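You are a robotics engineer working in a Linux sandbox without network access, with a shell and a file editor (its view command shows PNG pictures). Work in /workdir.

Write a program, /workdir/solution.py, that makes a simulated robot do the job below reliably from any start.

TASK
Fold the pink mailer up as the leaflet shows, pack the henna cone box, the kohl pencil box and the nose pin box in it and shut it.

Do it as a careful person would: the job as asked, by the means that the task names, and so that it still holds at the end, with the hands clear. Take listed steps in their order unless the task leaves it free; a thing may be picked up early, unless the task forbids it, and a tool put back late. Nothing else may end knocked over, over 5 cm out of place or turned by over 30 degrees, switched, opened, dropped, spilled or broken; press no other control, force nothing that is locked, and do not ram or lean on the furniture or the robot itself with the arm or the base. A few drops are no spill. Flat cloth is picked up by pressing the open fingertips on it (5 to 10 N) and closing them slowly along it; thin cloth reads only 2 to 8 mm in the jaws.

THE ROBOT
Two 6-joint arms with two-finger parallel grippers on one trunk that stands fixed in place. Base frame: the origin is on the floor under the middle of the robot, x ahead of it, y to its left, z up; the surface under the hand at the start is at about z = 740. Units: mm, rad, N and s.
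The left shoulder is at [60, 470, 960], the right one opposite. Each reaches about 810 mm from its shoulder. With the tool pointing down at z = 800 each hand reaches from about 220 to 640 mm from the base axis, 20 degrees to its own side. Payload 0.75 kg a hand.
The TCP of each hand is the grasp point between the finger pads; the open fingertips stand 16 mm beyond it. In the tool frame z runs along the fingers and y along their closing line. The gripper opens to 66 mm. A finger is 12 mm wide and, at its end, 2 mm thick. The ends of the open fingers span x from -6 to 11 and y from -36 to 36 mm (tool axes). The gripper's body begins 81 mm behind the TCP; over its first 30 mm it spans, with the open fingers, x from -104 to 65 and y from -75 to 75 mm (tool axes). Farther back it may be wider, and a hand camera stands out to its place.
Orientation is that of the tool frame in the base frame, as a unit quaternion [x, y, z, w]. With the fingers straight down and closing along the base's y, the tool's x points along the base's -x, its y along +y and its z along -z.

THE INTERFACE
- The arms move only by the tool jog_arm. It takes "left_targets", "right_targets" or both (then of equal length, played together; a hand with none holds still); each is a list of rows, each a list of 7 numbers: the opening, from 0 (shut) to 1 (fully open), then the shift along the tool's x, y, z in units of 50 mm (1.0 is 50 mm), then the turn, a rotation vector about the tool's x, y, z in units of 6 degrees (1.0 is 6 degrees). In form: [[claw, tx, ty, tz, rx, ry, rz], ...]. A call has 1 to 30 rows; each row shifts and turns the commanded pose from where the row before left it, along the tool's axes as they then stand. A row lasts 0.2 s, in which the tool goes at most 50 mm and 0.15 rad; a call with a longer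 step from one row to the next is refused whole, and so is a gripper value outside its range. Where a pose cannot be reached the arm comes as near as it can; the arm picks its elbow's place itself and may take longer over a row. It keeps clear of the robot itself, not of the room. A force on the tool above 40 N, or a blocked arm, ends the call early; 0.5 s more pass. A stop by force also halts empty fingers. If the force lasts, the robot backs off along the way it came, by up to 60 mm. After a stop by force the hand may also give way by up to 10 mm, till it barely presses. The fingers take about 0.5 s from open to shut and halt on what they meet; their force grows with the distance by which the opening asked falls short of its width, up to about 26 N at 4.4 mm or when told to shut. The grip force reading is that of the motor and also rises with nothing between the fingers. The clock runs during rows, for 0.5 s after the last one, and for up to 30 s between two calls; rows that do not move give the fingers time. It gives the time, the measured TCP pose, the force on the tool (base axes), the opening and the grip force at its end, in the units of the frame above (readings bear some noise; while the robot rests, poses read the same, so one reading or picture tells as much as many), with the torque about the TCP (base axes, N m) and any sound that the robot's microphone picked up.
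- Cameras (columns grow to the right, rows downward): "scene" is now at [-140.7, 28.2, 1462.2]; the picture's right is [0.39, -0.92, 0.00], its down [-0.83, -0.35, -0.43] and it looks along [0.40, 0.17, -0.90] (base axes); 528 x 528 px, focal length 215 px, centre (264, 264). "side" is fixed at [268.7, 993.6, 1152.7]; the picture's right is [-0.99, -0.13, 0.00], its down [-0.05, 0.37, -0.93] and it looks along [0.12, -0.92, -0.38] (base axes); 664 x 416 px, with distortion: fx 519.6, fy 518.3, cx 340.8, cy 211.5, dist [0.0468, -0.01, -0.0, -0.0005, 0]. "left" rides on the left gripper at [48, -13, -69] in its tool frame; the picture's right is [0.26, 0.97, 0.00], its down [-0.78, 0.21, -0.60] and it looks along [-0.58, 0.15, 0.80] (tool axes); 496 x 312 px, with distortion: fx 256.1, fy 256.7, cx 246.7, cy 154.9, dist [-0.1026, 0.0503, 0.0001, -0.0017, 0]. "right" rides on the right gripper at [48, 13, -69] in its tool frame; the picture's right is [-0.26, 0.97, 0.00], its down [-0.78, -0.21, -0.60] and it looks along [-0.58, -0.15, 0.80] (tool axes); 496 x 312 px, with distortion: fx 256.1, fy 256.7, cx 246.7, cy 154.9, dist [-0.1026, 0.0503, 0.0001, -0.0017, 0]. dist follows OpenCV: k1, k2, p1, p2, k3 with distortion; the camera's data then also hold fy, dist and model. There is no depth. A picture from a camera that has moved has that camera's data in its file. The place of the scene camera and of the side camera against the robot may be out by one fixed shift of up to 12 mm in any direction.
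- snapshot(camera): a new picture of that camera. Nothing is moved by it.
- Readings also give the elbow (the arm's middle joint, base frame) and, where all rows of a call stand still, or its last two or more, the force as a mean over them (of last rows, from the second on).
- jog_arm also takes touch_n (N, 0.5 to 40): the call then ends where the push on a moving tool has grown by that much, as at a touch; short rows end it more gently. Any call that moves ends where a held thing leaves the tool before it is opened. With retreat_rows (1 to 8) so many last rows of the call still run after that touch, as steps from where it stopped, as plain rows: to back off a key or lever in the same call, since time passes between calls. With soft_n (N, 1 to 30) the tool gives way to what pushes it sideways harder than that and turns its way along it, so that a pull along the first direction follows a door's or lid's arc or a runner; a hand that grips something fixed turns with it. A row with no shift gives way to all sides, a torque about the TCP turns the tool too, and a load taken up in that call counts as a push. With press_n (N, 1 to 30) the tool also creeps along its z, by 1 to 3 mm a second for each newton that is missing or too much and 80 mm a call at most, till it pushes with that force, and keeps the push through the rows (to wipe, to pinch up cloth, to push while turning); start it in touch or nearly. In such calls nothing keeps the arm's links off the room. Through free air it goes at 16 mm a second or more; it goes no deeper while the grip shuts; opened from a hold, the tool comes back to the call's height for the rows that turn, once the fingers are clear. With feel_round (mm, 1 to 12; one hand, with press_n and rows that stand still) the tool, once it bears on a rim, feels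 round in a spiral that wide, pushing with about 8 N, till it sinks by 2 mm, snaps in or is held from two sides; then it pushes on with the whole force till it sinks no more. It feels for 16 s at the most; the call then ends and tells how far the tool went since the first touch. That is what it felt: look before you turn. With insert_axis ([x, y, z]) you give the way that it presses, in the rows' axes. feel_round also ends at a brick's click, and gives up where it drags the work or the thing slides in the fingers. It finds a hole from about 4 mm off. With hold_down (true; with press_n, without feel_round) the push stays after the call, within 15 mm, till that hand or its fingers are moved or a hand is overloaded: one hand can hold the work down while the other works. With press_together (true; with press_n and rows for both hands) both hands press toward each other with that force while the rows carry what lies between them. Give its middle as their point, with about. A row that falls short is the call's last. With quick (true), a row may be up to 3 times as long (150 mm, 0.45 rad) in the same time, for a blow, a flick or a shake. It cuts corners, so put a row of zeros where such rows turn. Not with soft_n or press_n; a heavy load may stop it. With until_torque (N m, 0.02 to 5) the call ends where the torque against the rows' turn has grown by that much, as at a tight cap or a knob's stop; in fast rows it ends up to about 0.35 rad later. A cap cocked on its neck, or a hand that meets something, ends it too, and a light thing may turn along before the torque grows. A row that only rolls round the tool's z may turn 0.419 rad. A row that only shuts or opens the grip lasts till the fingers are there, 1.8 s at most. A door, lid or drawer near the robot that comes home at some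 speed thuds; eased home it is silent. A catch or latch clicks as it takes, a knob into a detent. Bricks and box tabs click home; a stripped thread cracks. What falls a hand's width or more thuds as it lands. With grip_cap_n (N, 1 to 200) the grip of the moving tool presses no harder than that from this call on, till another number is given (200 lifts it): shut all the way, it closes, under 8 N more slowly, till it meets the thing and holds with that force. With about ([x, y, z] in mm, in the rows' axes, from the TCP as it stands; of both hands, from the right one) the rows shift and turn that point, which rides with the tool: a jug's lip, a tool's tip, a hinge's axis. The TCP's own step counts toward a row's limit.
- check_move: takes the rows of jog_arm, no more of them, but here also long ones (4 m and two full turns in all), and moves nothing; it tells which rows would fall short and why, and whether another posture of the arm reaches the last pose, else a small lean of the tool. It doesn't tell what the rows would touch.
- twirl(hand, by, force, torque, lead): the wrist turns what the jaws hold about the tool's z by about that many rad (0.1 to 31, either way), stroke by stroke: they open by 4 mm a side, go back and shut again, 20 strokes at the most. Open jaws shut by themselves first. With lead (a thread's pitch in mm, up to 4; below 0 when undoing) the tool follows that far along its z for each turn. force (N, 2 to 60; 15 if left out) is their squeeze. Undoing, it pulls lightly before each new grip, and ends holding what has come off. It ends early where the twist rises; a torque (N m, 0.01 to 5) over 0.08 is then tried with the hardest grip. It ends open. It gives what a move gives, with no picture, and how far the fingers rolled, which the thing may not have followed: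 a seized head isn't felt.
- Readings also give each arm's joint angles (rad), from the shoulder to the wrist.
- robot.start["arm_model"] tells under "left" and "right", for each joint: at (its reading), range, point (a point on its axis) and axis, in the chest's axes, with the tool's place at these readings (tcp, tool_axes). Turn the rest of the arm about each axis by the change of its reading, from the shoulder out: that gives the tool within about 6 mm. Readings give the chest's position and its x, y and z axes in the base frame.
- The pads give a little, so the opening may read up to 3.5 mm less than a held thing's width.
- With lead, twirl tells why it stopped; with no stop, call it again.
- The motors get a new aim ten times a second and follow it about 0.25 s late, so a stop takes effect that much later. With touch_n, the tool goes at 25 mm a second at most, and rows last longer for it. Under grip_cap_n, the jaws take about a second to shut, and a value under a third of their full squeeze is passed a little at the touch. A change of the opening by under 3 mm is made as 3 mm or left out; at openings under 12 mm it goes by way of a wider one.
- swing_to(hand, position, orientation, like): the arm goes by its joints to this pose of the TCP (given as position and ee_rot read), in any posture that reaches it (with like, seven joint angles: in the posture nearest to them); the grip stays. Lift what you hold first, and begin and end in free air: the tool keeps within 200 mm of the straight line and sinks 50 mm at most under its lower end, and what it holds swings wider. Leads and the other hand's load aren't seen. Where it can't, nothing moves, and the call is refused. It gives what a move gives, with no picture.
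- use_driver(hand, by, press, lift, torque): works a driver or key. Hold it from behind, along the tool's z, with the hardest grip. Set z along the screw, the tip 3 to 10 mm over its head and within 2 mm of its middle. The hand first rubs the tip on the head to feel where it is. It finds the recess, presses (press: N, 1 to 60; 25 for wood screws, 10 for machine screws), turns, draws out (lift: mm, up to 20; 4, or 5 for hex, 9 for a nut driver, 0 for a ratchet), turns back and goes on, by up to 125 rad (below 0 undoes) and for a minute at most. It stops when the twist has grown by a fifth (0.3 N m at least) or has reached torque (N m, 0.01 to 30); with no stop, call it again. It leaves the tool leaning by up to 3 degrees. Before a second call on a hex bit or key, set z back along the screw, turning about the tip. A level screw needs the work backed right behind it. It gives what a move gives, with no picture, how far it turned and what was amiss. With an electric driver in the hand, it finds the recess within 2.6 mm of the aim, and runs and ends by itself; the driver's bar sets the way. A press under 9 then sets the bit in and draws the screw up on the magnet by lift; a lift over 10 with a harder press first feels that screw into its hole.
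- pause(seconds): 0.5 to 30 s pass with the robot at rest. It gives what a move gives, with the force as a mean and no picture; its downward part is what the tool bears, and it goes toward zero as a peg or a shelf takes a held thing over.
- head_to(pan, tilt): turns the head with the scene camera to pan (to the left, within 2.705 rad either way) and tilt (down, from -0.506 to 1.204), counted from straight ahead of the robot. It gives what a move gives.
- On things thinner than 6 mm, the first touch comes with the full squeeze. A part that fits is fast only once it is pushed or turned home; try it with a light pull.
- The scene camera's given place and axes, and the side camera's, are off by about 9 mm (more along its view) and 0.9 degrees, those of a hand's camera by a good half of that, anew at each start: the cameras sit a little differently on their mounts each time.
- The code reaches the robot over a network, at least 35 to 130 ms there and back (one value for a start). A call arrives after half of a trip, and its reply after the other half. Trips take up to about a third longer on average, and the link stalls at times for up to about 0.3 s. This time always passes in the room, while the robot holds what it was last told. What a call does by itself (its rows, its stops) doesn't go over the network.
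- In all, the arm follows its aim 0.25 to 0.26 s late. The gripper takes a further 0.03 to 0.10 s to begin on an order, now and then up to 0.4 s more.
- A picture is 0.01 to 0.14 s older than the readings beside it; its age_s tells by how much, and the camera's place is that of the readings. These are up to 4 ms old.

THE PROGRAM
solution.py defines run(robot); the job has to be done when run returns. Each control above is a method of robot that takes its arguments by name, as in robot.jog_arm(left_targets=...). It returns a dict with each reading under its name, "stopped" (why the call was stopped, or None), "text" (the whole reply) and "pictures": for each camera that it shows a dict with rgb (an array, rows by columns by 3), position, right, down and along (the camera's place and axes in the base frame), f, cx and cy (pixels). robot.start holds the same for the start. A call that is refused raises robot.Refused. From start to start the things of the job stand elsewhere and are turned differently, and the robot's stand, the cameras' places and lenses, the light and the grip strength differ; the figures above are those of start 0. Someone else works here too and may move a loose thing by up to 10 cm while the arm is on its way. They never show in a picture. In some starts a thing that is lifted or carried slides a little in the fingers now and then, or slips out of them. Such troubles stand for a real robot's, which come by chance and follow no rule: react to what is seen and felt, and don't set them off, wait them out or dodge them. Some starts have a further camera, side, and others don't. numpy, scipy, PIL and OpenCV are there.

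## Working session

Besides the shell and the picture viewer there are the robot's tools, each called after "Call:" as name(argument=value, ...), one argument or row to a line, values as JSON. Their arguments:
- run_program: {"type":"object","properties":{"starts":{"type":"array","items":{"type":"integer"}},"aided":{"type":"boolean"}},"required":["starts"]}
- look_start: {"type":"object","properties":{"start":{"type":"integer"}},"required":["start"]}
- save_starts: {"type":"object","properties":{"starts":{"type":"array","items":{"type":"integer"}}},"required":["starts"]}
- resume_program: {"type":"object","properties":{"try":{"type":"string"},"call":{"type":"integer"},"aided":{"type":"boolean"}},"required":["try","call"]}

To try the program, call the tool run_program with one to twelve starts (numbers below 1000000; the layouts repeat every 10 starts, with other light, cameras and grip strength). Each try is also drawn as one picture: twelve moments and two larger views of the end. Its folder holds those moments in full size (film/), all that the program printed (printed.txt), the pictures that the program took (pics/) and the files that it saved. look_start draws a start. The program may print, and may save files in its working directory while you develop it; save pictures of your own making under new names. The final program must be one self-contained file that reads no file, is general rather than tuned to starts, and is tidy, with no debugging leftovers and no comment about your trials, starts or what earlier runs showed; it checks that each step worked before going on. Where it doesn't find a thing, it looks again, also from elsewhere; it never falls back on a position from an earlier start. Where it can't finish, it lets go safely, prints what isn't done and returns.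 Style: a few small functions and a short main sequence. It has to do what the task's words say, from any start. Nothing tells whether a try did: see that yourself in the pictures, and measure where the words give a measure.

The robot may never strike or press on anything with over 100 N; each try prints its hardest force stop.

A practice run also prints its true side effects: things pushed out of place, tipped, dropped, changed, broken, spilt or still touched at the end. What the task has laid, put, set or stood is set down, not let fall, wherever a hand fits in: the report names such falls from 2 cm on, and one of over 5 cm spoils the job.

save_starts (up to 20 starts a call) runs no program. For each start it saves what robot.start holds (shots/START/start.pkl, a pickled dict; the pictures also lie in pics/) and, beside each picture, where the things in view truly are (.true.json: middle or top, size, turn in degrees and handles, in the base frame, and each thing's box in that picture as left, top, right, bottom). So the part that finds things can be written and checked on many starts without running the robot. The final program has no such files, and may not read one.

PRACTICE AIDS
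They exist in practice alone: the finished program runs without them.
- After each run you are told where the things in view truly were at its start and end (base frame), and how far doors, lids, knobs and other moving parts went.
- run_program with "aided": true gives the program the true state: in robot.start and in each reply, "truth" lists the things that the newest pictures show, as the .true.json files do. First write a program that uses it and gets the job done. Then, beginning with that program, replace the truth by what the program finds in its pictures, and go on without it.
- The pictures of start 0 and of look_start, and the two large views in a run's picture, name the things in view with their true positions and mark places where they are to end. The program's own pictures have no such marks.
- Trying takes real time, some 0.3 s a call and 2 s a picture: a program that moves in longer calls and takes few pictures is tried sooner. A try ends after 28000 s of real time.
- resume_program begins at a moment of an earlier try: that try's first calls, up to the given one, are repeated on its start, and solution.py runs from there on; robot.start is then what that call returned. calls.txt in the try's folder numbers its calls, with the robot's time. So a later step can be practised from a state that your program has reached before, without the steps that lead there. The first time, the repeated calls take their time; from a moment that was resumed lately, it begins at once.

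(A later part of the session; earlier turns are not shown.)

View /workdir/v/a.png

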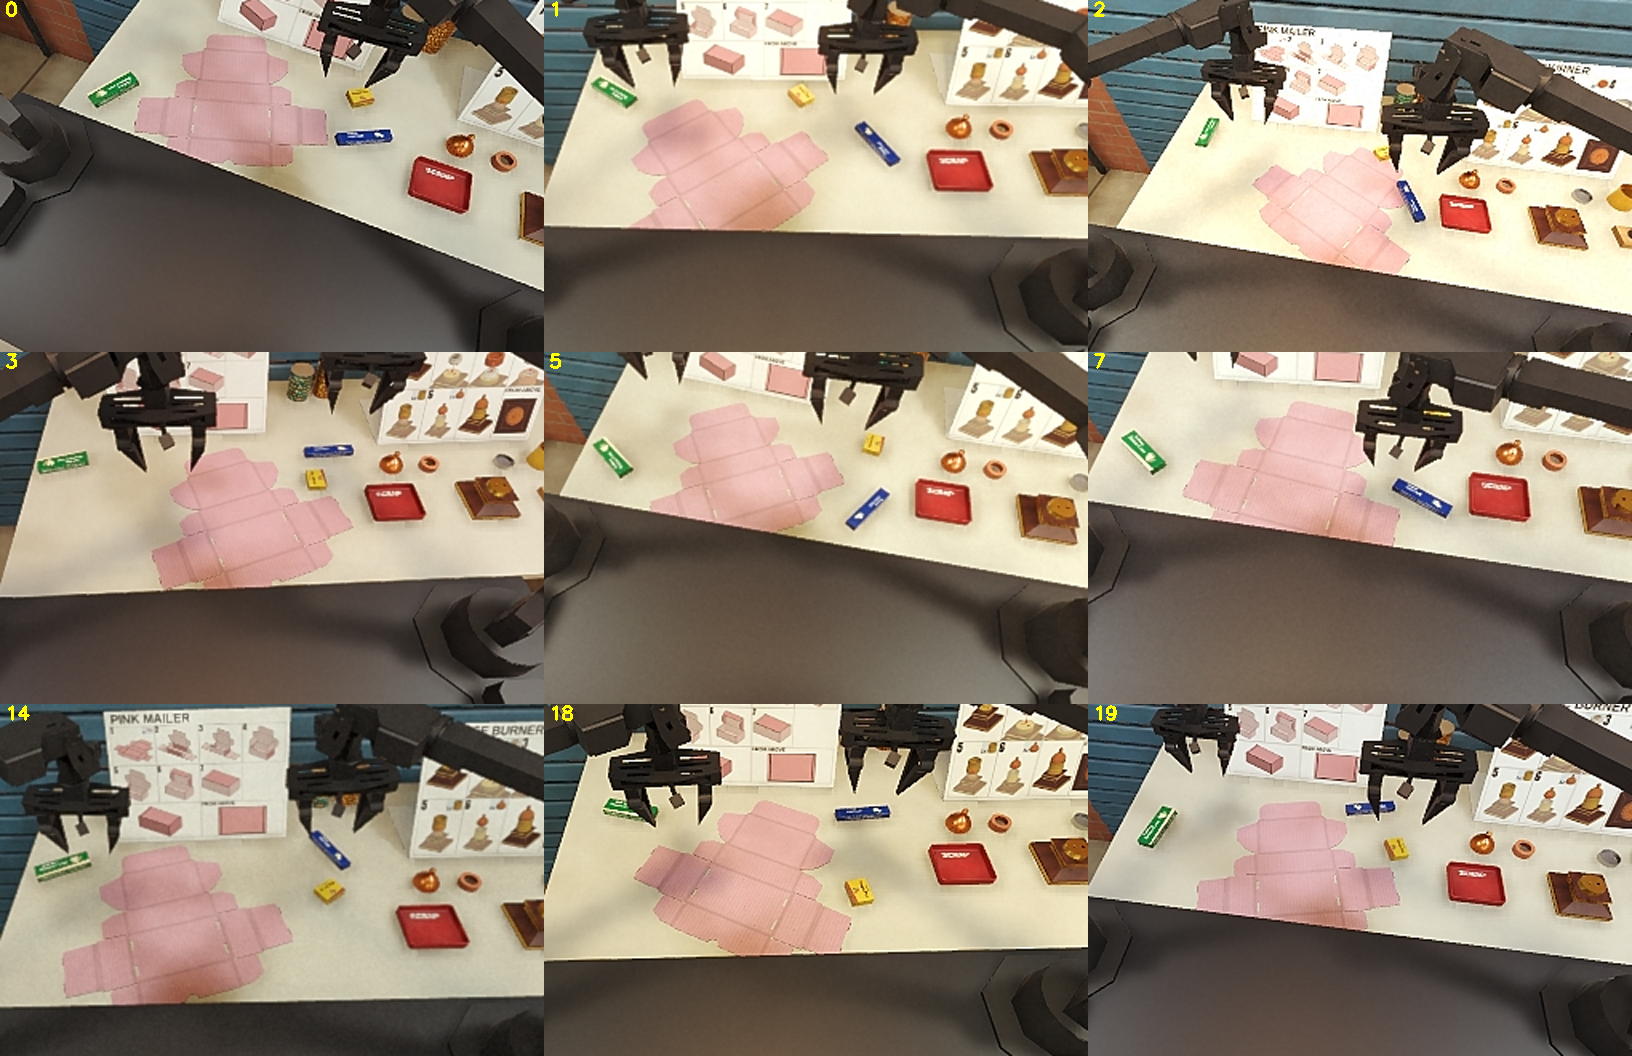

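```bash
cd /workdir && ls && wc -l core.py job.py dev.py && cat core.py
```

```text
__pycache__
ba.pkl
ba.py
cal1.py
clear.py
core.py
core_065.py
dev.py
exp1.py
fing.py
fing2.py
fing3.py
fitk.py
job.py
job_065.py
job_old4.py
job_old5.py
lay.py
lg.py
lib0.py
mk.py
montage.py
pics
runs
shots
show.py
solution.py
start0
t1.py
t2.py
t3.py
t4.py
t5.py
t6.py
t7.py
t8.py
t9.py
v
  599 core.py
  506 job.py
   95 dev.py
 1200 total
import itertools
import re

import cv2
import numpy as np
from scipy.ndimage import map_coordinates
from scipy.optimize import least_squares
from scipy.spatial.transform import Rotation

TABLE = 740.0
CARD = 3.0
JAW = 66.0
TIP = np.array([3.7, 0.0, 16.0])        # middle of the fingertips in the tool frame
SIDE = {'left': 1, 'right': -1}


class Failed(Exception):
    """A step could not be done."""


class Slipped(Failed):
    """What was held left the fingers, in this row of the move."""


# ---------------------------------------------------------------- geometry

def unit(a):
    return np.asarray(a, float) / np.linalg.norm(a)


def spin(vector):
    return cv2.Rodrigues(np.asarray(vector, float))[0]


def turn(axis, degrees):
    return spin(unit(axis) * np.radians(degrees))


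def rotvec(R):
    return Rotation.from_matrix(R).as_rotvec()


def frame(R=np.eye(3), p=(0, 0, 0)):
    T = np.eye(4)
    T[:3, :3], T[:3, 3] = R, p
    return T


def flat(x, y, yaw, z=TABLE):
    return frame(turn((0, 0, 1), yaw), (x, y, z))


def carry(T, points):
    return np.asarray(points, float) @ T[:3, :3].T + T[:3, 3]


def nudge(T, x):
    """T shifted by x[:3] and turned by x[3:] (mm at an arm of 200 mm)."""
    return frame(spin(x[3:6] / 200) @ T[:3, :3], T[:3, 3] + x[:3])


def squared(columns):
    U, _, V = np.linalg.svd(np.array(columns, float).T)
    return U @ V


def between(A, B, t):
    R = spin(rotvec(B[:3, :3] @ A[:3, :3].T) * t) @ A[:3, :3]
    return frame(R, A[:3, 3] * (1 - t) + B[:3, 3] * t)


def apart(A, B):
    return np.linalg.norm(A[:3, 3] - B[:3, 3]), np.linalg.norm(rotvec(A[:3, :3] @ B[:3, :3].T))


# ---------------------------------------------------------------- arms

class Arm:
    """One arm: its kinematics, its measured faults and the state of its command."""
    JOINTS = [0, 1, 3, 4, 5, 6]
    LAG = np.array([[-2.5, -5.5, -13, -3, -5.5, -2], [2.5, 0, 2.5, 3, 4.5, 2]]) / 1000
    GIVE = np.array([60, 30, 25, 45, 35, 60]) / 1000
    STIFFNESS = np.array([110, 300, 330, 80, 160, 15]) * 1000.0

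    def __init__(self, name, start):
        model, chest = start['arm_model'][name], np.array([0, 0, 960.0])
        self.name, self.side = name, SIDE[name]
        self.zero = np.array(model['at'])[self.JOINTS]
        self.range = np.array(model['range'])[self.JOINTS]
        self.pivots = np.array(model['point'])[self.JOINTS] + chest
        self.axes = np.array([unit(a) for a in np.array(model['axis'])[self.JOINTS]])
        self.rest = frame(squared(model['tool_axes']), model['tcp'] + chest)
        self.offset = np.zeros(6)           # true joint angles less their readings
        self.mount = None                   # the camera in the tool frame
        self.command = self.zero.copy()     # joint angles last commanded
        self.goal = self.zero.copy()        # joint readings last aimed at
        self.sense = np.zeros(6)            # way in which each joint last moved
        self.load = np.zeros(6)             # what is commanded on top, to push
        self.lag = self.LAG.copy()          # how far each joint trails, going back and going on
        self.run = np.zeros(6)              # how far each joint has gone since it last turned back
        self.opening = JAW
        self.read(start)

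    def read(self, reply):
        self.q = np.array(reply[self.name + '_joint angles'])[self.JOINTS]
        self.gap = reply[self.name + '_finger_gap']
        self.force = np.array(reply[self.name + '_wrist_force'])

    def forward(self, q):
        """Tool frame and Jacobian at these joint angles."""
        R, t, axes, pivots = np.eye(3), np.zeros(3), [], []
        for axis, pivot, angle in zip(self.axes, self.pivots, q - self.zero):
            axes.append(R @ axis)
            pivots.append(R @ pivot + t)
            R = R @ spin(axis * angle)
            t = pivots[-1] - R @ pivot
        T = frame(R, t) @ self.rest
        return T, np.vstack([np.cross(axes, T[:3, 3] - pivots).T, 200 * np.transpose(axes)])

    def tool(self, q):
        return self.forward(q + self.offset)[0]

    def tip(self, q=None):
        """True frame of the fingertips."""
        return self.tool(self.q if q is None else q) @ frame(p=TIP)

    def solve(self, tip, q, anew=0):
        """Joint readings near q that bring the fingertips to this frame, or None.

        With anew (1 or -1), the wrist is bent that way, whatever posture q leads to."""
        want, q = tip @ frame(p=-TIP), q + self.offset
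        for _ in range(80):
            T, J = self.forward(q)
            miss = np.r_[want[:3, 3] - T[:3, 3], 200 * rotvec(want[:3, :3] @ T[:3, :3].T)]
            if np.linalg.norm(miss) < 0.02:
                break
            step = np.linalg.solve(J.T @ J + 9 * np.eye(6), J.T @ miss)
            q = q + step * min(1, 0.3 / np.abs(step).max())
        else:
            return None
        if anew:
            if q[4] * anew < 0:
                q = q * [1, 1, 1, 1, -1, 1] + [0, 0, 0, np.pi, 0, np.pi]
            q = (q + np.pi) % (2 * np.pi) - np.pi
        q = q - self.offset
        low = self.range[:, 0] + [0.05, 0.05, 0.25, 0.05, 0.05, 0.05]
        return q if np.all((q > low) & (q < self.range[:, 1] - 0.05)) else None

    def swing(self, tip):
        """Joint readings, one set a row, that lead to this frame by an even turn of all joints."""
        end = self.solve(tip, self.goal, anew=True)
        if end is None:
            raise Failed(f'the {self.name} hand cannot reach {tip[:3, 3].round()}')
        count = int(np.max(np.abs(end - self.goal) / [0.06, 0.06, 0.07, 0.1, 0.1, 0.12])) + 1
        return [self.goal + (end - self.goal) * k / count for k in range(1, count + 1)]

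    def follow(self, tip):
        q = self.solve(tip, self.goal)
        if q is None:
            raise Failed(f'the {self.name} hand cannot reach {tip[:3, 3].round()}')
        return q

    def pressing(self, tip, force, point=None):
        """The frame to aim at so that the fingers, held up at this frame, push with that force."""
        q = self.follow(tip)
        tool, J = self.forward(q + self.offset)
        lever = (tip[:3, 3] if point is None else point) - tool[:3, 3]
        return self.tip(q + J.T @ np.r_[force, np.cross(lever, force) / 200] / self.STIFFNESS)

    def aim(self, q):
        """Command the joints to q, with their friction and sag allowed for; gives the tool's step."""
        step = np.where(np.abs(q - self.goal) > 3e-4, q - self.goal, 0)
        self.run = np.where(step * self.sense < 0, 0, self.run) + np.abs(step)
        self.sense = np.where(step, np.sign(step), self.sense)
        self.goal = self.goal + step
        wrist = carry(self.forward(self.goal)[0], (0, 0, -200)) - self.pivots[1]
        back, on = self.lag - np.outer([1, 0], [0, 8.8e-5 * np.hypot(*wrist[:2]), 0, 0, 0, 0])
        before = self.forward(self.command)[0]
        self.command = self.goal + (on + back) / 2 + self.sense * (on - back) / 2 + self.load
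        return before, self.forward(self.command)[0]

    def rows(self, before, after, count):
        rows = []
        for k in range(count):
            step = np.linalg.inv(between(before, after, k / count)) @ between(before, after, (k + 1) / count)
            rows.append([self.opening / JAW, *step[:3, 3] / 50, *rotvec(step[:3, :3]) / np.radians(6)])
        return np.array(rows).tolist()

    def learn(self):
        """After a move through free air, take what the joints lack of their goal as lag."""
        for lag, sense in zip(self.lag, (-1, 1)):
            lag += 0.25 * np.clip(self.goal - self.q, -0.006, 0.006) * (self.sense == sense) * (self.run > 0.02)
        self.run[:] = 0

    def trim(self):
        """Set the command to make up for what the joints lack of their goal."""
        miss = self.goal - self.q
        self.load = self.load + np.where(miss * self.sense > 0, miss, 0)
        self.sense = np.where(np.abs(miss) > 0.002, np.sign(miss), self.sense)

    def lose_command(self):
        """After a stop, the command lies where the arm has got to."""
        self.command, self.goal, self.sense = self.q.copy(), self.q.copy(), np.zeros(6)


class Rig:
    """The robot with its two arms."""
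    carrying = False

    def __init__(self, robot):
        self.robot = robot
        self.left, self.right = self.arms = [Arm(name, robot.start) for name in SIDE]
        self.heard = ''

    def jog(self, rows, **options):
        self.reply = self.robot.jog_arm(**{arm.name + '_targets': r for arm, r in rows.items()}, **options)
        for arm in self.arms:
            arm.read(self.reply)
        self.heard += ' '.join(line for line in self.reply['text'].splitlines() if 'click' in line)
        return self.reply['stopped']

    def play(self, rows, **options):
        count = max(len(r) for r in rows.values())
        for arm in rows:
            rows[arm] = rows[arm] + [[arm.opening / JAW] + [0] * 6] * (count - len(rows[arm]))
        for k in range(0, count, 30):
            stopped = self.jog({arm: r[k:k + 30] for arm, r in rows.items()}, **options)
            short = [arm for arm in rows if f'{arm.name} hand out of reach' in self.reply['text']]
            for arm in rows if short else ():
                print([l for l in self.reply['text'].splitlines() if 'reach' in l])
                arm.lose_command()
            if stopped:
                self.recover({arm: arm.goal for arm in self.arms if arm not in rows})
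            if 'held thing left' in (stopped or ''):
                raise Slipped(k + int(re.search(r'row (\d+)', stopped + ' row 30')[1]))
            if stopped or short:
                raise Failed(f"a move was cut short: {stopped or 'out of reach'}")

    def recover(self, goals):
        """A stop leaves both commands where the arms are; a hand that was at rest takes up its own again."""
        for attempt in range(4):
            rows = {}
            for arm in self.arms:
                arm.lose_command()
            if not goals or attempt == 3:
                return
            self.step(rows, goals, pace=8)
            if not self.jog(rows):
                return

    def step(self, rows, goals, pace=48):
        """Add the rows that take the arms to these joint angles together, by pace mm a row at most."""
        steps = {arm: arm.aim(q) for arm, q in goals.items()}
        count = int(max(max(length / pace, angle / 0.14) for length, angle in (apart(*s) for s in steps.values()))) + 1
        for arm, step in steps.items():
            rows.setdefault(arm, []).extend(arm.rows(*step, count))

    def move(self, ways, pace=30, free=True, exact=False, loaded=False):
        """Take the arms through their lists of fingertip frames together, by pace mm a row.

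        A frame may come paired with the opening that the fingers take on the way to it."""
        rows, ends, here = {}, [], {arm: arm.tip(arm.goal) for arm in ways}
        for arm in () if loaded else ways:
            arm.load = np.zeros(6)
        for k in range(max(len(way) for way in ways.values())):
            there = {arm: way[min(k, len(way) - 1)] for arm, way in ways.items()}
            for arm in ways:
                if isinstance(there[arm], tuple):
                    there[arm], arm.opening = there[arm]
            spans = [apart(here[arm], there[arm]) for arm in ways]
            count = int(max(max(length / pace, angle / min(0.1, pace / 100)) for length, angle in spans)) + 1
            for t in np.arange(1, count + 1) / count:
                self.step(rows, {arm: arm.follow(between(here[arm], there[arm], t)) for arm in ways}, min(48, 1.5 * pace))
            here = there
            ends.append(len(rows[arm]))
        try:
            self.play(rows)
        except Slipped as slip:
            print('slip', slip)
            if self.carrying:
                raise
            done = min(int(np.searchsorted(ends, slip.args[0])), len(ends) - 1)
            return self.move({arm: way[min(done, len(way) - 1):] for arm, way in ways.items()}, pace, False, exact, loaded)
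        for arm in ways if free else ():
            arm.learn()
        for _ in range(2 if exact else 0):
            off, rows = [arm for arm in ways if apart(arm.tip(), here[arm])[0] > 1.2], {}
            for arm in off:
                arm.trim()
                self.step(rows, {arm: arm.goal})
            if off:
                self.play(rows)

    def push(self, arm, way, pace=8, stride=2, settle=0):
        """Move against springy card, making up on the way for what the joints give under its load."""
        for part in [way[k:k + stride] for k in range(0, len(way), stride)] + [way[-1:]] * settle:
            self.move({arm: part}, pace, free=False, loaded=True)
            arm.load = np.clip(arm.load + arm.goal - arm.q, -arm.GIVE, arm.GIVE)

    def bear(self, arm, force):
        """Push with the fingertips where they are."""
        tool, J = arm.forward(arm.goal + arm.offset)
        lever, rows = arm.tip(arm.goal)[:3, 3] - tool[:3, 3], {}
        arm.load = J.T @ np.r_[force, np.cross(lever, force) / 200] / arm.STIFFNESS
        arm.sense = np.where(np.abs(arm.load) > 0.002, np.sign(arm.load), arm.sense)
        self.step(rows, {arm: arm.goal}, pace=4)
        self.play(rows)

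    def jump(self, arm, tip, wrist=1):
        """Swing the arm to this frame; its command is then known exactly."""
        q = arm.solve(tip, arm.goal, anew=wrist)
        tool = arm.forward(q)[0]
        arm.read(self.robot.swing_to(hand=arm.name, position=tool[:3, 3].tolist(), like=np.insert(q, 2, 0).tolist(),
                                     orientation=Rotation.from_matrix(tool[:3, :3]).as_quat().tolist()))
        arm.lose_command()
        arm.command, arm.load = q, np.zeros(6)

    def swing(self, tips):
        """Take each arm to its frame through free air, by its joints."""
        rows = {}
        for arm, tip in tips.items():
            for q in arm.swing(tip):
                self.step(rows, {arm: q})
        self.play(rows)
        for arm in tips:
            arm.learn()

    def grip(self, openings, rows=4, **options):
        for arm, opening in openings.items():
            arm.opening = opening
        self.play({arm: [[arm.opening / JAW] + [0] * 6] * rows for arm in openings}, **options)

    def look(self, camera):
        return Picture(self.robot.snapshot(camera=camera)['pictures'][camera])


def hand(p, point=(0, 0, -1), camera=(-1, 0, 0)):
    """Fingertip frame at p, pointing that way, with the camera towards that side."""
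    z = unit(point)
    y = unit(np.cross(z, camera))
    return frame(np.array([np.cross(y, z), y, z]).T, p)


# ---------------------------------------------------------------- pictures

class Picture:
    def __init__(self, data):
        self.data = data
        self.rgb = data['rgb'].astype(np.float32)
        self.place = frame(squared([data['right'], data['down'], data['along']]), data['position'])
        self.light = self.rgb.mean(2)
        self.pink = self.rgb @ np.float32([1, -1.6, 0.6]) / (self.rgb.sum(2) + 30)

    def pixels(self, camera, points):
        """Where points show in the picture, for a camera in that frame; NaN out of view."""
        seen = (np.asarray(points, float) - camera[:3, 3]) @ camera[:3, :3]
        xy = seen[..., :2] / np.maximum(seen[..., 2:], 1e-3)
        xy[np.linalg.norm(xy, axis=-1) > 2.2] = np.nan
        x, y, d = xy[..., 0], xy[..., 1], self.data
        k1, k2, p1, p2, k3 = d.get('dist', np.zeros(5))
        r2 = x * x + y * y
        s = 1 + r2 * (k1 + r2 * (k2 + r2 * k3))
        return np.stack([d['f'] * (x * s + 2 * p1 * x * y + p2 * (r2 + 2 * x * x)) + d['cx'],
                         d.get('fy', d['f']) * (y * s + p1 * (r2 + 2 * y * y) + 2 * p2 * x * y) + d['cy']], -1)

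    def normals(self, camera, points, along, outward):
        """Pixels of edge points, and the picture's directions across the edges, outwards."""
        at = self.pixels(camera, points)
        tangent = self.pixels(camera, points + 0.5 * along) - at
        normal = tangent[:, ::-1] * [1, -1] / (np.linalg.norm(tangent, axis=1, keepdims=True) + 1e-9)
        return at, normal * np.sign(((self.pixels(camera, points + outward) - at) * normal).sum(1))[:, None]


def sample(image, pixels):
    at = np.nan_to_num(pixels, nan=-9) - 0.5
    return map_coordinates(image, [at[..., 1], at[..., 0]], order=1, cval=np.nan)


def steps_across(image, at, normal, reach, width, valid=None):
    """Place and size of the largest fall of the image along each normal."""
    t = np.arange(-reach - width, reach + width + 0.01, 0.5)
    line, k = at[:, None] + t[:, None] * normal[:, None], int(4 * width)
    values = sample(image, line)
    if valid is not None:
        values[~(sample(valid, line) > 0.5)] = np.nan
    fall = np.nan_to_num(values[:, :-k] - values[:, k:])
    best, size = fall.argmax(1), fall.max(1)
    weight = np.clip(fall - 0.6 * size[:, None], 0, None) * (np.abs(np.arange(fall.shape[1]) - best[:, None]) <= k)
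    shift = (weight * t[k // 2:-k // 2]).sum(1) / (weight.sum(1) + 1e-9)
    return at + shift[:, None] * normal, np.where((best > 0) & (best < fall.shape[1] - 1), size, 0)


def finger_edges(gap):
    """Points, directions and outward sides of the fingers' outline, in the tool frame."""
    edges = []
    for s in (1, -1):
        for d in np.linspace(3, 38, 12):
            far, near = np.array([-0.358, s * 0.098, -1]), np.array([0.208, s * 0.416, -1])
            edges.append([(-0.88, s * gap / 2, 16) + d * far, far, (-3, 0, 0)])
            edges.append([(8.71, s * (gap / 2 + 2.71), 16) + d * near, near, (0, 3 * s, 0)])
        edges += [[(x, s * gap / 2, 16), (1, 0, 0), (0, 0, 3)] for x in np.linspace(1, 6.7, 6)]
    return np.array(edges, float).transpose(1, 0, 2)


def find_mount(pictures, nominal, gap):
    """The camera's frame on the hand, from the outline of the open fingers."""
    picture, edges = pictures[0], finger_edges(gap)
    dark = -np.max([p.light for p in pictures], axis=0)
    soft = cv2.GaussianBlur(np.clip(dark, -110, -60), (0, 0), 2)
    shifts = np.array(list(itertools.product(np.arange(-15, 15.1, 1.5), repeat=3)))
    at, normal = picture.pixels(nominal, edges[0] - shifts[:, None]), picture.normals(nominal, *edges)[1]
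    score = np.nansum(sample(soft, at - 4 * normal) - sample(soft, at + 4 * normal), axis=1)
    x = np.r_[shifts[score.argmax()], 0, 0, 0]
    for reach in (8, 4, 2, 2):
        at, normal = picture.normals(nudge(nominal, x), *edges)
        found, size = steps_across(dark, at, normal, reach, 1.5)
        x = least_squares(lambda x: np.r_[
            ((picture.pixels(nudge(nominal, x), edges[0]) - found) * normal).sum(1)[size > 30] / 0.3,
            x[:3] / 5, x[3:] / 1.2], x, loss='soft_l1').x
    return nudge(nominal, x)


# ---------------------------------------------------------------- the flat blank

HALF_OUTLINE = np.array([
    (285, 0), (285, 67.6), (278.9, 75.3), (269.7, 81.9), (229, 82.3), (229, 87.5), (222, 88), (203.7, 140.6),
    (170.6, 140.8), (164.6, 138.6), (143.3, 123.3), (128.2, 106.9), (123.1, 91.7), (117.7, 94.8), (116, 122.5),
    (101.9, 147.7), (60, 147.7), (58.1, 146), (58.1, 161), (54.1, 163), (51, 230), (40, 230), (38, 232.5),
    (21, 232.5), (19, 230), (-19, 230), (-21, 232.5), (-38, 232.5), (-40, 230), (-51, 230), (-54.1, 163),
    (-58.1, 161), (-58.1, 146), (-60, 147.7), (-101.9, 147.7), (-116, 122.5), (-117.7, 94.8), (-119.6, 94),
    (-119.6, 10), (-110, 5)])
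OUTLINE = np.r_[HALF_OUTLINE, HALF_OUTLINE[:0:-1] * [1, -1]]


def outline_edges(polygon, spacing=5):
    edges = []
    for a, b in zip(polygon, np.roll(polygon, -1, 0)):
        count, d = int(np.linalg.norm(b - a) / spacing), unit(b - a)
        if count > 1 and min(abs(a[1]), abs(b[1])) < 232:
            edges += [[(*(a + (b - a) * k / count), CARD), (*d, 0), (d[1], -d[0], 0)] for k in range(1, count)]
    return np.array(edges).transpose(1, 0, 2)


def plan_view(picture, camera, image, z, step=4):
    """The image as seen from above on the level z, and the place of each of its cells."""
    x, y = np.meshgrid(np.arange(100, 800, step), np.arange(-620, 680, step), indexing='ij')
    places = np.stack([x, y, np.full(x.shape, z)], -1).astype(float)
    return sample(image, picture.pixels(camera, places)), places


def spot_blank(picture):
    """Rough frame of the flat blank in a picture of the scene camera."""
    red, green, blue = picture.rgb.transpose(2, 0, 1)
    bare = np.nanmedian(plan_view(picture, picture.place, np.where(picture.light > 120, picture.pink, np.nan), TABLE)[0])
    pink = (picture.pink > bare + 0.03) & (blue > 0.5 * red) & (green > 0.45 * red) & (picture.light > 80)
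    evidence = np.where(pink, 1, np.where(picture.light > 110, -1, 0)).astype(np.float32)
    view, places = plan_view(picture, picture.place, evidence, TABLE + CARD)
    view, best = np.nan_to_num(view), (0, None)
    for yaw in range(-180, 180, 3):
        shape = np.zeros((161, 161), np.float32)
        corners = OUTLINE @ turn((0, 0, 1), yaw)[:2, :2].T / 4 + 80
        cv2.fillPoly(shape, [np.round(corners[:, ::-1]).astype(np.int32)], 1)
        score = cv2.filter2D(view, -1, shape, borderType=cv2.BORDER_CONSTANT) / shape.sum()
        if score.max() > best[0]:
            best = score.max(), flat(*places.reshape(-1, 3)[score.argmax(), :2], yaw)
    return best[1] if best[0] > 0.45 else None


def blank_edges(picture, camera, reach):
    """Points of the blank's outline, their pixels and normals, for a camera in the blank's frame."""
    points, along, outward = outline_edges(OUTLINE)
    points[((camera[:3, 3] - points) * outward).sum(1) > 0, 2] = CARD / 2
    at, normal = picture.normals(camera, points, along, outward)
    lit = cv2.blur(picture.rgb.max(2), (5, 5)) > 0.4 * np.percentile(picture.rgb.max(2), 80)
    found, size = steps_across(picture.pink, at, normal, reach, 2, lit.astype(np.float32))
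    good = size > 0.04
    return points[good], found[good], normal[good]


def misses(picture, camera, points, found, normal):
    return np.nan_to_num(((picture.pixels(camera, points) - found) * normal).sum(1))


def fit_view(picture, camera):
    """Edges of the blank in a hand's picture, starting from a rough camera frame."""
    best = None
    for first in (36, 24, 14):
        fitted = camera
        for reach in (first, 14, 8, 5, 3):
            edges = blank_edges(picture, fitted, reach)
            x = least_squares(lambda x: np.r_[misses(picture, nudge(fitted, x), *edges), 0.05 * x],
                              np.zeros(6), loss='cauchy', f_scale=reach / 5, max_nfev=15).x
            fitted = nudge(fitted, x)
        close = np.abs(misses(picture, fitted, *edges)) < 0.7
        if best is None or close.sum() > len(best[0]):
            best = [e[close] for e in edges]
    return best


def calibrate(views, blank):
    """Fit the blank's frame and the joint offsets of both arms to (arm, joints, picture) views."""
    edges = [fit_view(picture, np.linalg.inv(blank) @ arm.tool(q) @ arm.mount) for arm, q, picture in views]
    arms = list(dict.fromkeys(view[0] for view in views))

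    def placed(x):
        return nudge(blank, np.r_[x[:2], 0, 0, 0, x[2]])

    def residuals(x):
        own, out = dict(zip(arms, x[3:].reshape(-1, 12))), [x[:3] / 20]
        for (arm, q, picture), seen in zip(views, edges):
            tool = arm.forward(q + own[arm][:6] / 200)[0]
            camera = np.linalg.inv(placed(x)) @ tool @ nudge(arm.mount, own[arm][6:])
            out.append(misses(picture, camera, *seen) / 3)
        return np.concatenate(out + [own[arm] / [3, 3, 3, 8, 8, 8, 0.4, 0.4, 0.4, 1, 1, 1] for arm in arms])

    fit = least_squares(residuals, np.zeros(3 + 12 * len(arms)), loss='soft_l1', f_scale=0.5, max_nfev=30)
    for arm, own in zip(arms, fit.x[3:].reshape(-1, 12)):
        arm.offset, arm.mount = own[:6] / 200, nudge(arm.mount, own[6:])
    return placed(fit.x)


def park(rig, arm):
    return hand((330, arm.side * 330, 980), camera=(-1, 0, 0))


def reachable(arm, tip):
    """The frame, drawn in towards the shoulder as far as is needed."""
    inward = unit([60 - tip[0, 3], 470 * arm.side - tip[1, 3], 0])
    for shift in range(0, 300, 15):
        moved = frame(tip[:3, :3], tip[:3, 3] + shift * inward)
        if arm.solve(moved, arm.goal, anew=True) is not None:
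            return moved
    raise Failed('no view of the mailer is within reach')


def survey(rig):
    """Find the flat blank, and calibrate both arms and their cameras on it."""
    for arm in rig.arms:
        rig.jump(arm, park(rig, arm))
    rig.robot.head_to(pan=0.0, tilt=1.0)
    blank = spot_blank(rig.look('scene'))
    if blank is None:
        raise Failed('the mailer is not to be seen')
    views = []
    for arm in rig.arms:
        s, own = arm.side, []
        for p, point, camera in (((70, 90 * s, 210), (-0.3, -0.2 * s, -1), (-1, 0, 0)),
                                 ((-20, 170 * s, 130), (0, -1.0 * s, -1), (-1, 0, 0)),
                                 ((30, 130 * s, 110), (0.4, -0.8 * s, -1), (0, 0, 1)),
                                 ((20, 120 * s, 110), (0, 0, -1), (-0.3, s, 0)),
                                 ((0, 100 * s, 140), (0.4, 0, -1), (-1, 0, 0))):
            tip = hand(carry(blank, p), point, camera)
            rig.swing({arm: reachable(arm, tip)})
            picture = rig.look(arm.name)
            own.append((arm, arm.q, picture))
        mounts = [np.linalg.inv(arm.tool(q)) @ picture.place for _, q, picture in own]
        nominal = frame(squared(np.mean(mounts, 0)[:3, :3].T), np.mean(mounts, 0)[:3, 3])
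        arm.mount = find_mount([view[2] for view in own], nominal, JAW)
        views += own
        rig.swing({arm: park(rig, arm)})
    return calibrate(views, blank)


# ---------------------------------------------------------------- the mailer as it folds

def mailer_panels():
    """Name: (parent, point on the hinge, axis, outline on the flat blank)."""
    def strip(u0, u1, v):
        return [(u0, -v), (u1, -v), (u1, v), (u0, v)]
    panels = {'base': (None, (0, 0), (1, 0), strip(-56.5, 56.5, 98.3)),
              'front': ('base', (-56.5, 0), (0, 1), strip(-119.6, -56.5, 94.9)),
              'back': ('base', (56.5, 0), (0, -1), strip(56.5, 119.6, 94.9)),
              'lid': ('back', (119.6, 0), (0, -1), strip(119.6, 229.2, 87.5)),
              'flap': ('lid', (229.2, 0), (0, -1), [(229.2, -82.3), (269.7, -81.9), (285, -67.6), (285, 67.6),
                                                    (269.7, 81.9), (229.2, 82.3)])}
    ear = np.array([(60, 94.9), (117.7, 94.9), (116, 122.5), (101.9, 147.7), (60, 147.7)])
    for name, parent, v, outline in (
            ('outer', 'base', 98.3, [(-58.1, 98.3), (58.1, 98.3), (58.1, 161.4), (-58.1, 161.4)]),
            ('top', 'outer', 161.4, [(-55, 161.4), (55, 161.4), (54, 168), (-54, 168)]),
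            ('inner', 'top', 168, [(-54, 168), (54, 168), (51, 230.2), (-51, 230.2)]),
            ('front ear', 'front', 94.9, (ear * [-1, 1])[::-1]), ('back ear', 'back', 94.9, ear),
            ('wing', 'lid', 86.9, [(123.1, 86.9), (222, 86.9), (203.7, 140.6), (170.6, 140.8), (143.3, 123.3),
                                   (128.2, 106.9)])):
        for s in (1, -1):
            panels[name, s] = (parent if parent in panels else (parent, s), (0, s * v), (s, 0),
                               (np.array(outline) * [1, s])[::s])
    return panels


PANELS = mailer_panels()


def folded(name, angles):
    """The frame that takes a panel from the flat blank to its place at these hinge angles."""
    parent, pivot, axis, _ = PANELS[name]
    if parent is None:
        return np.eye(4)
    R, pivot = turn((*axis, 0), angles.get(name, 0)), np.array([*pivot, CARD / 2])
    return folded(parent, angles) @ frame(R, pivot - R @ pivot)
```

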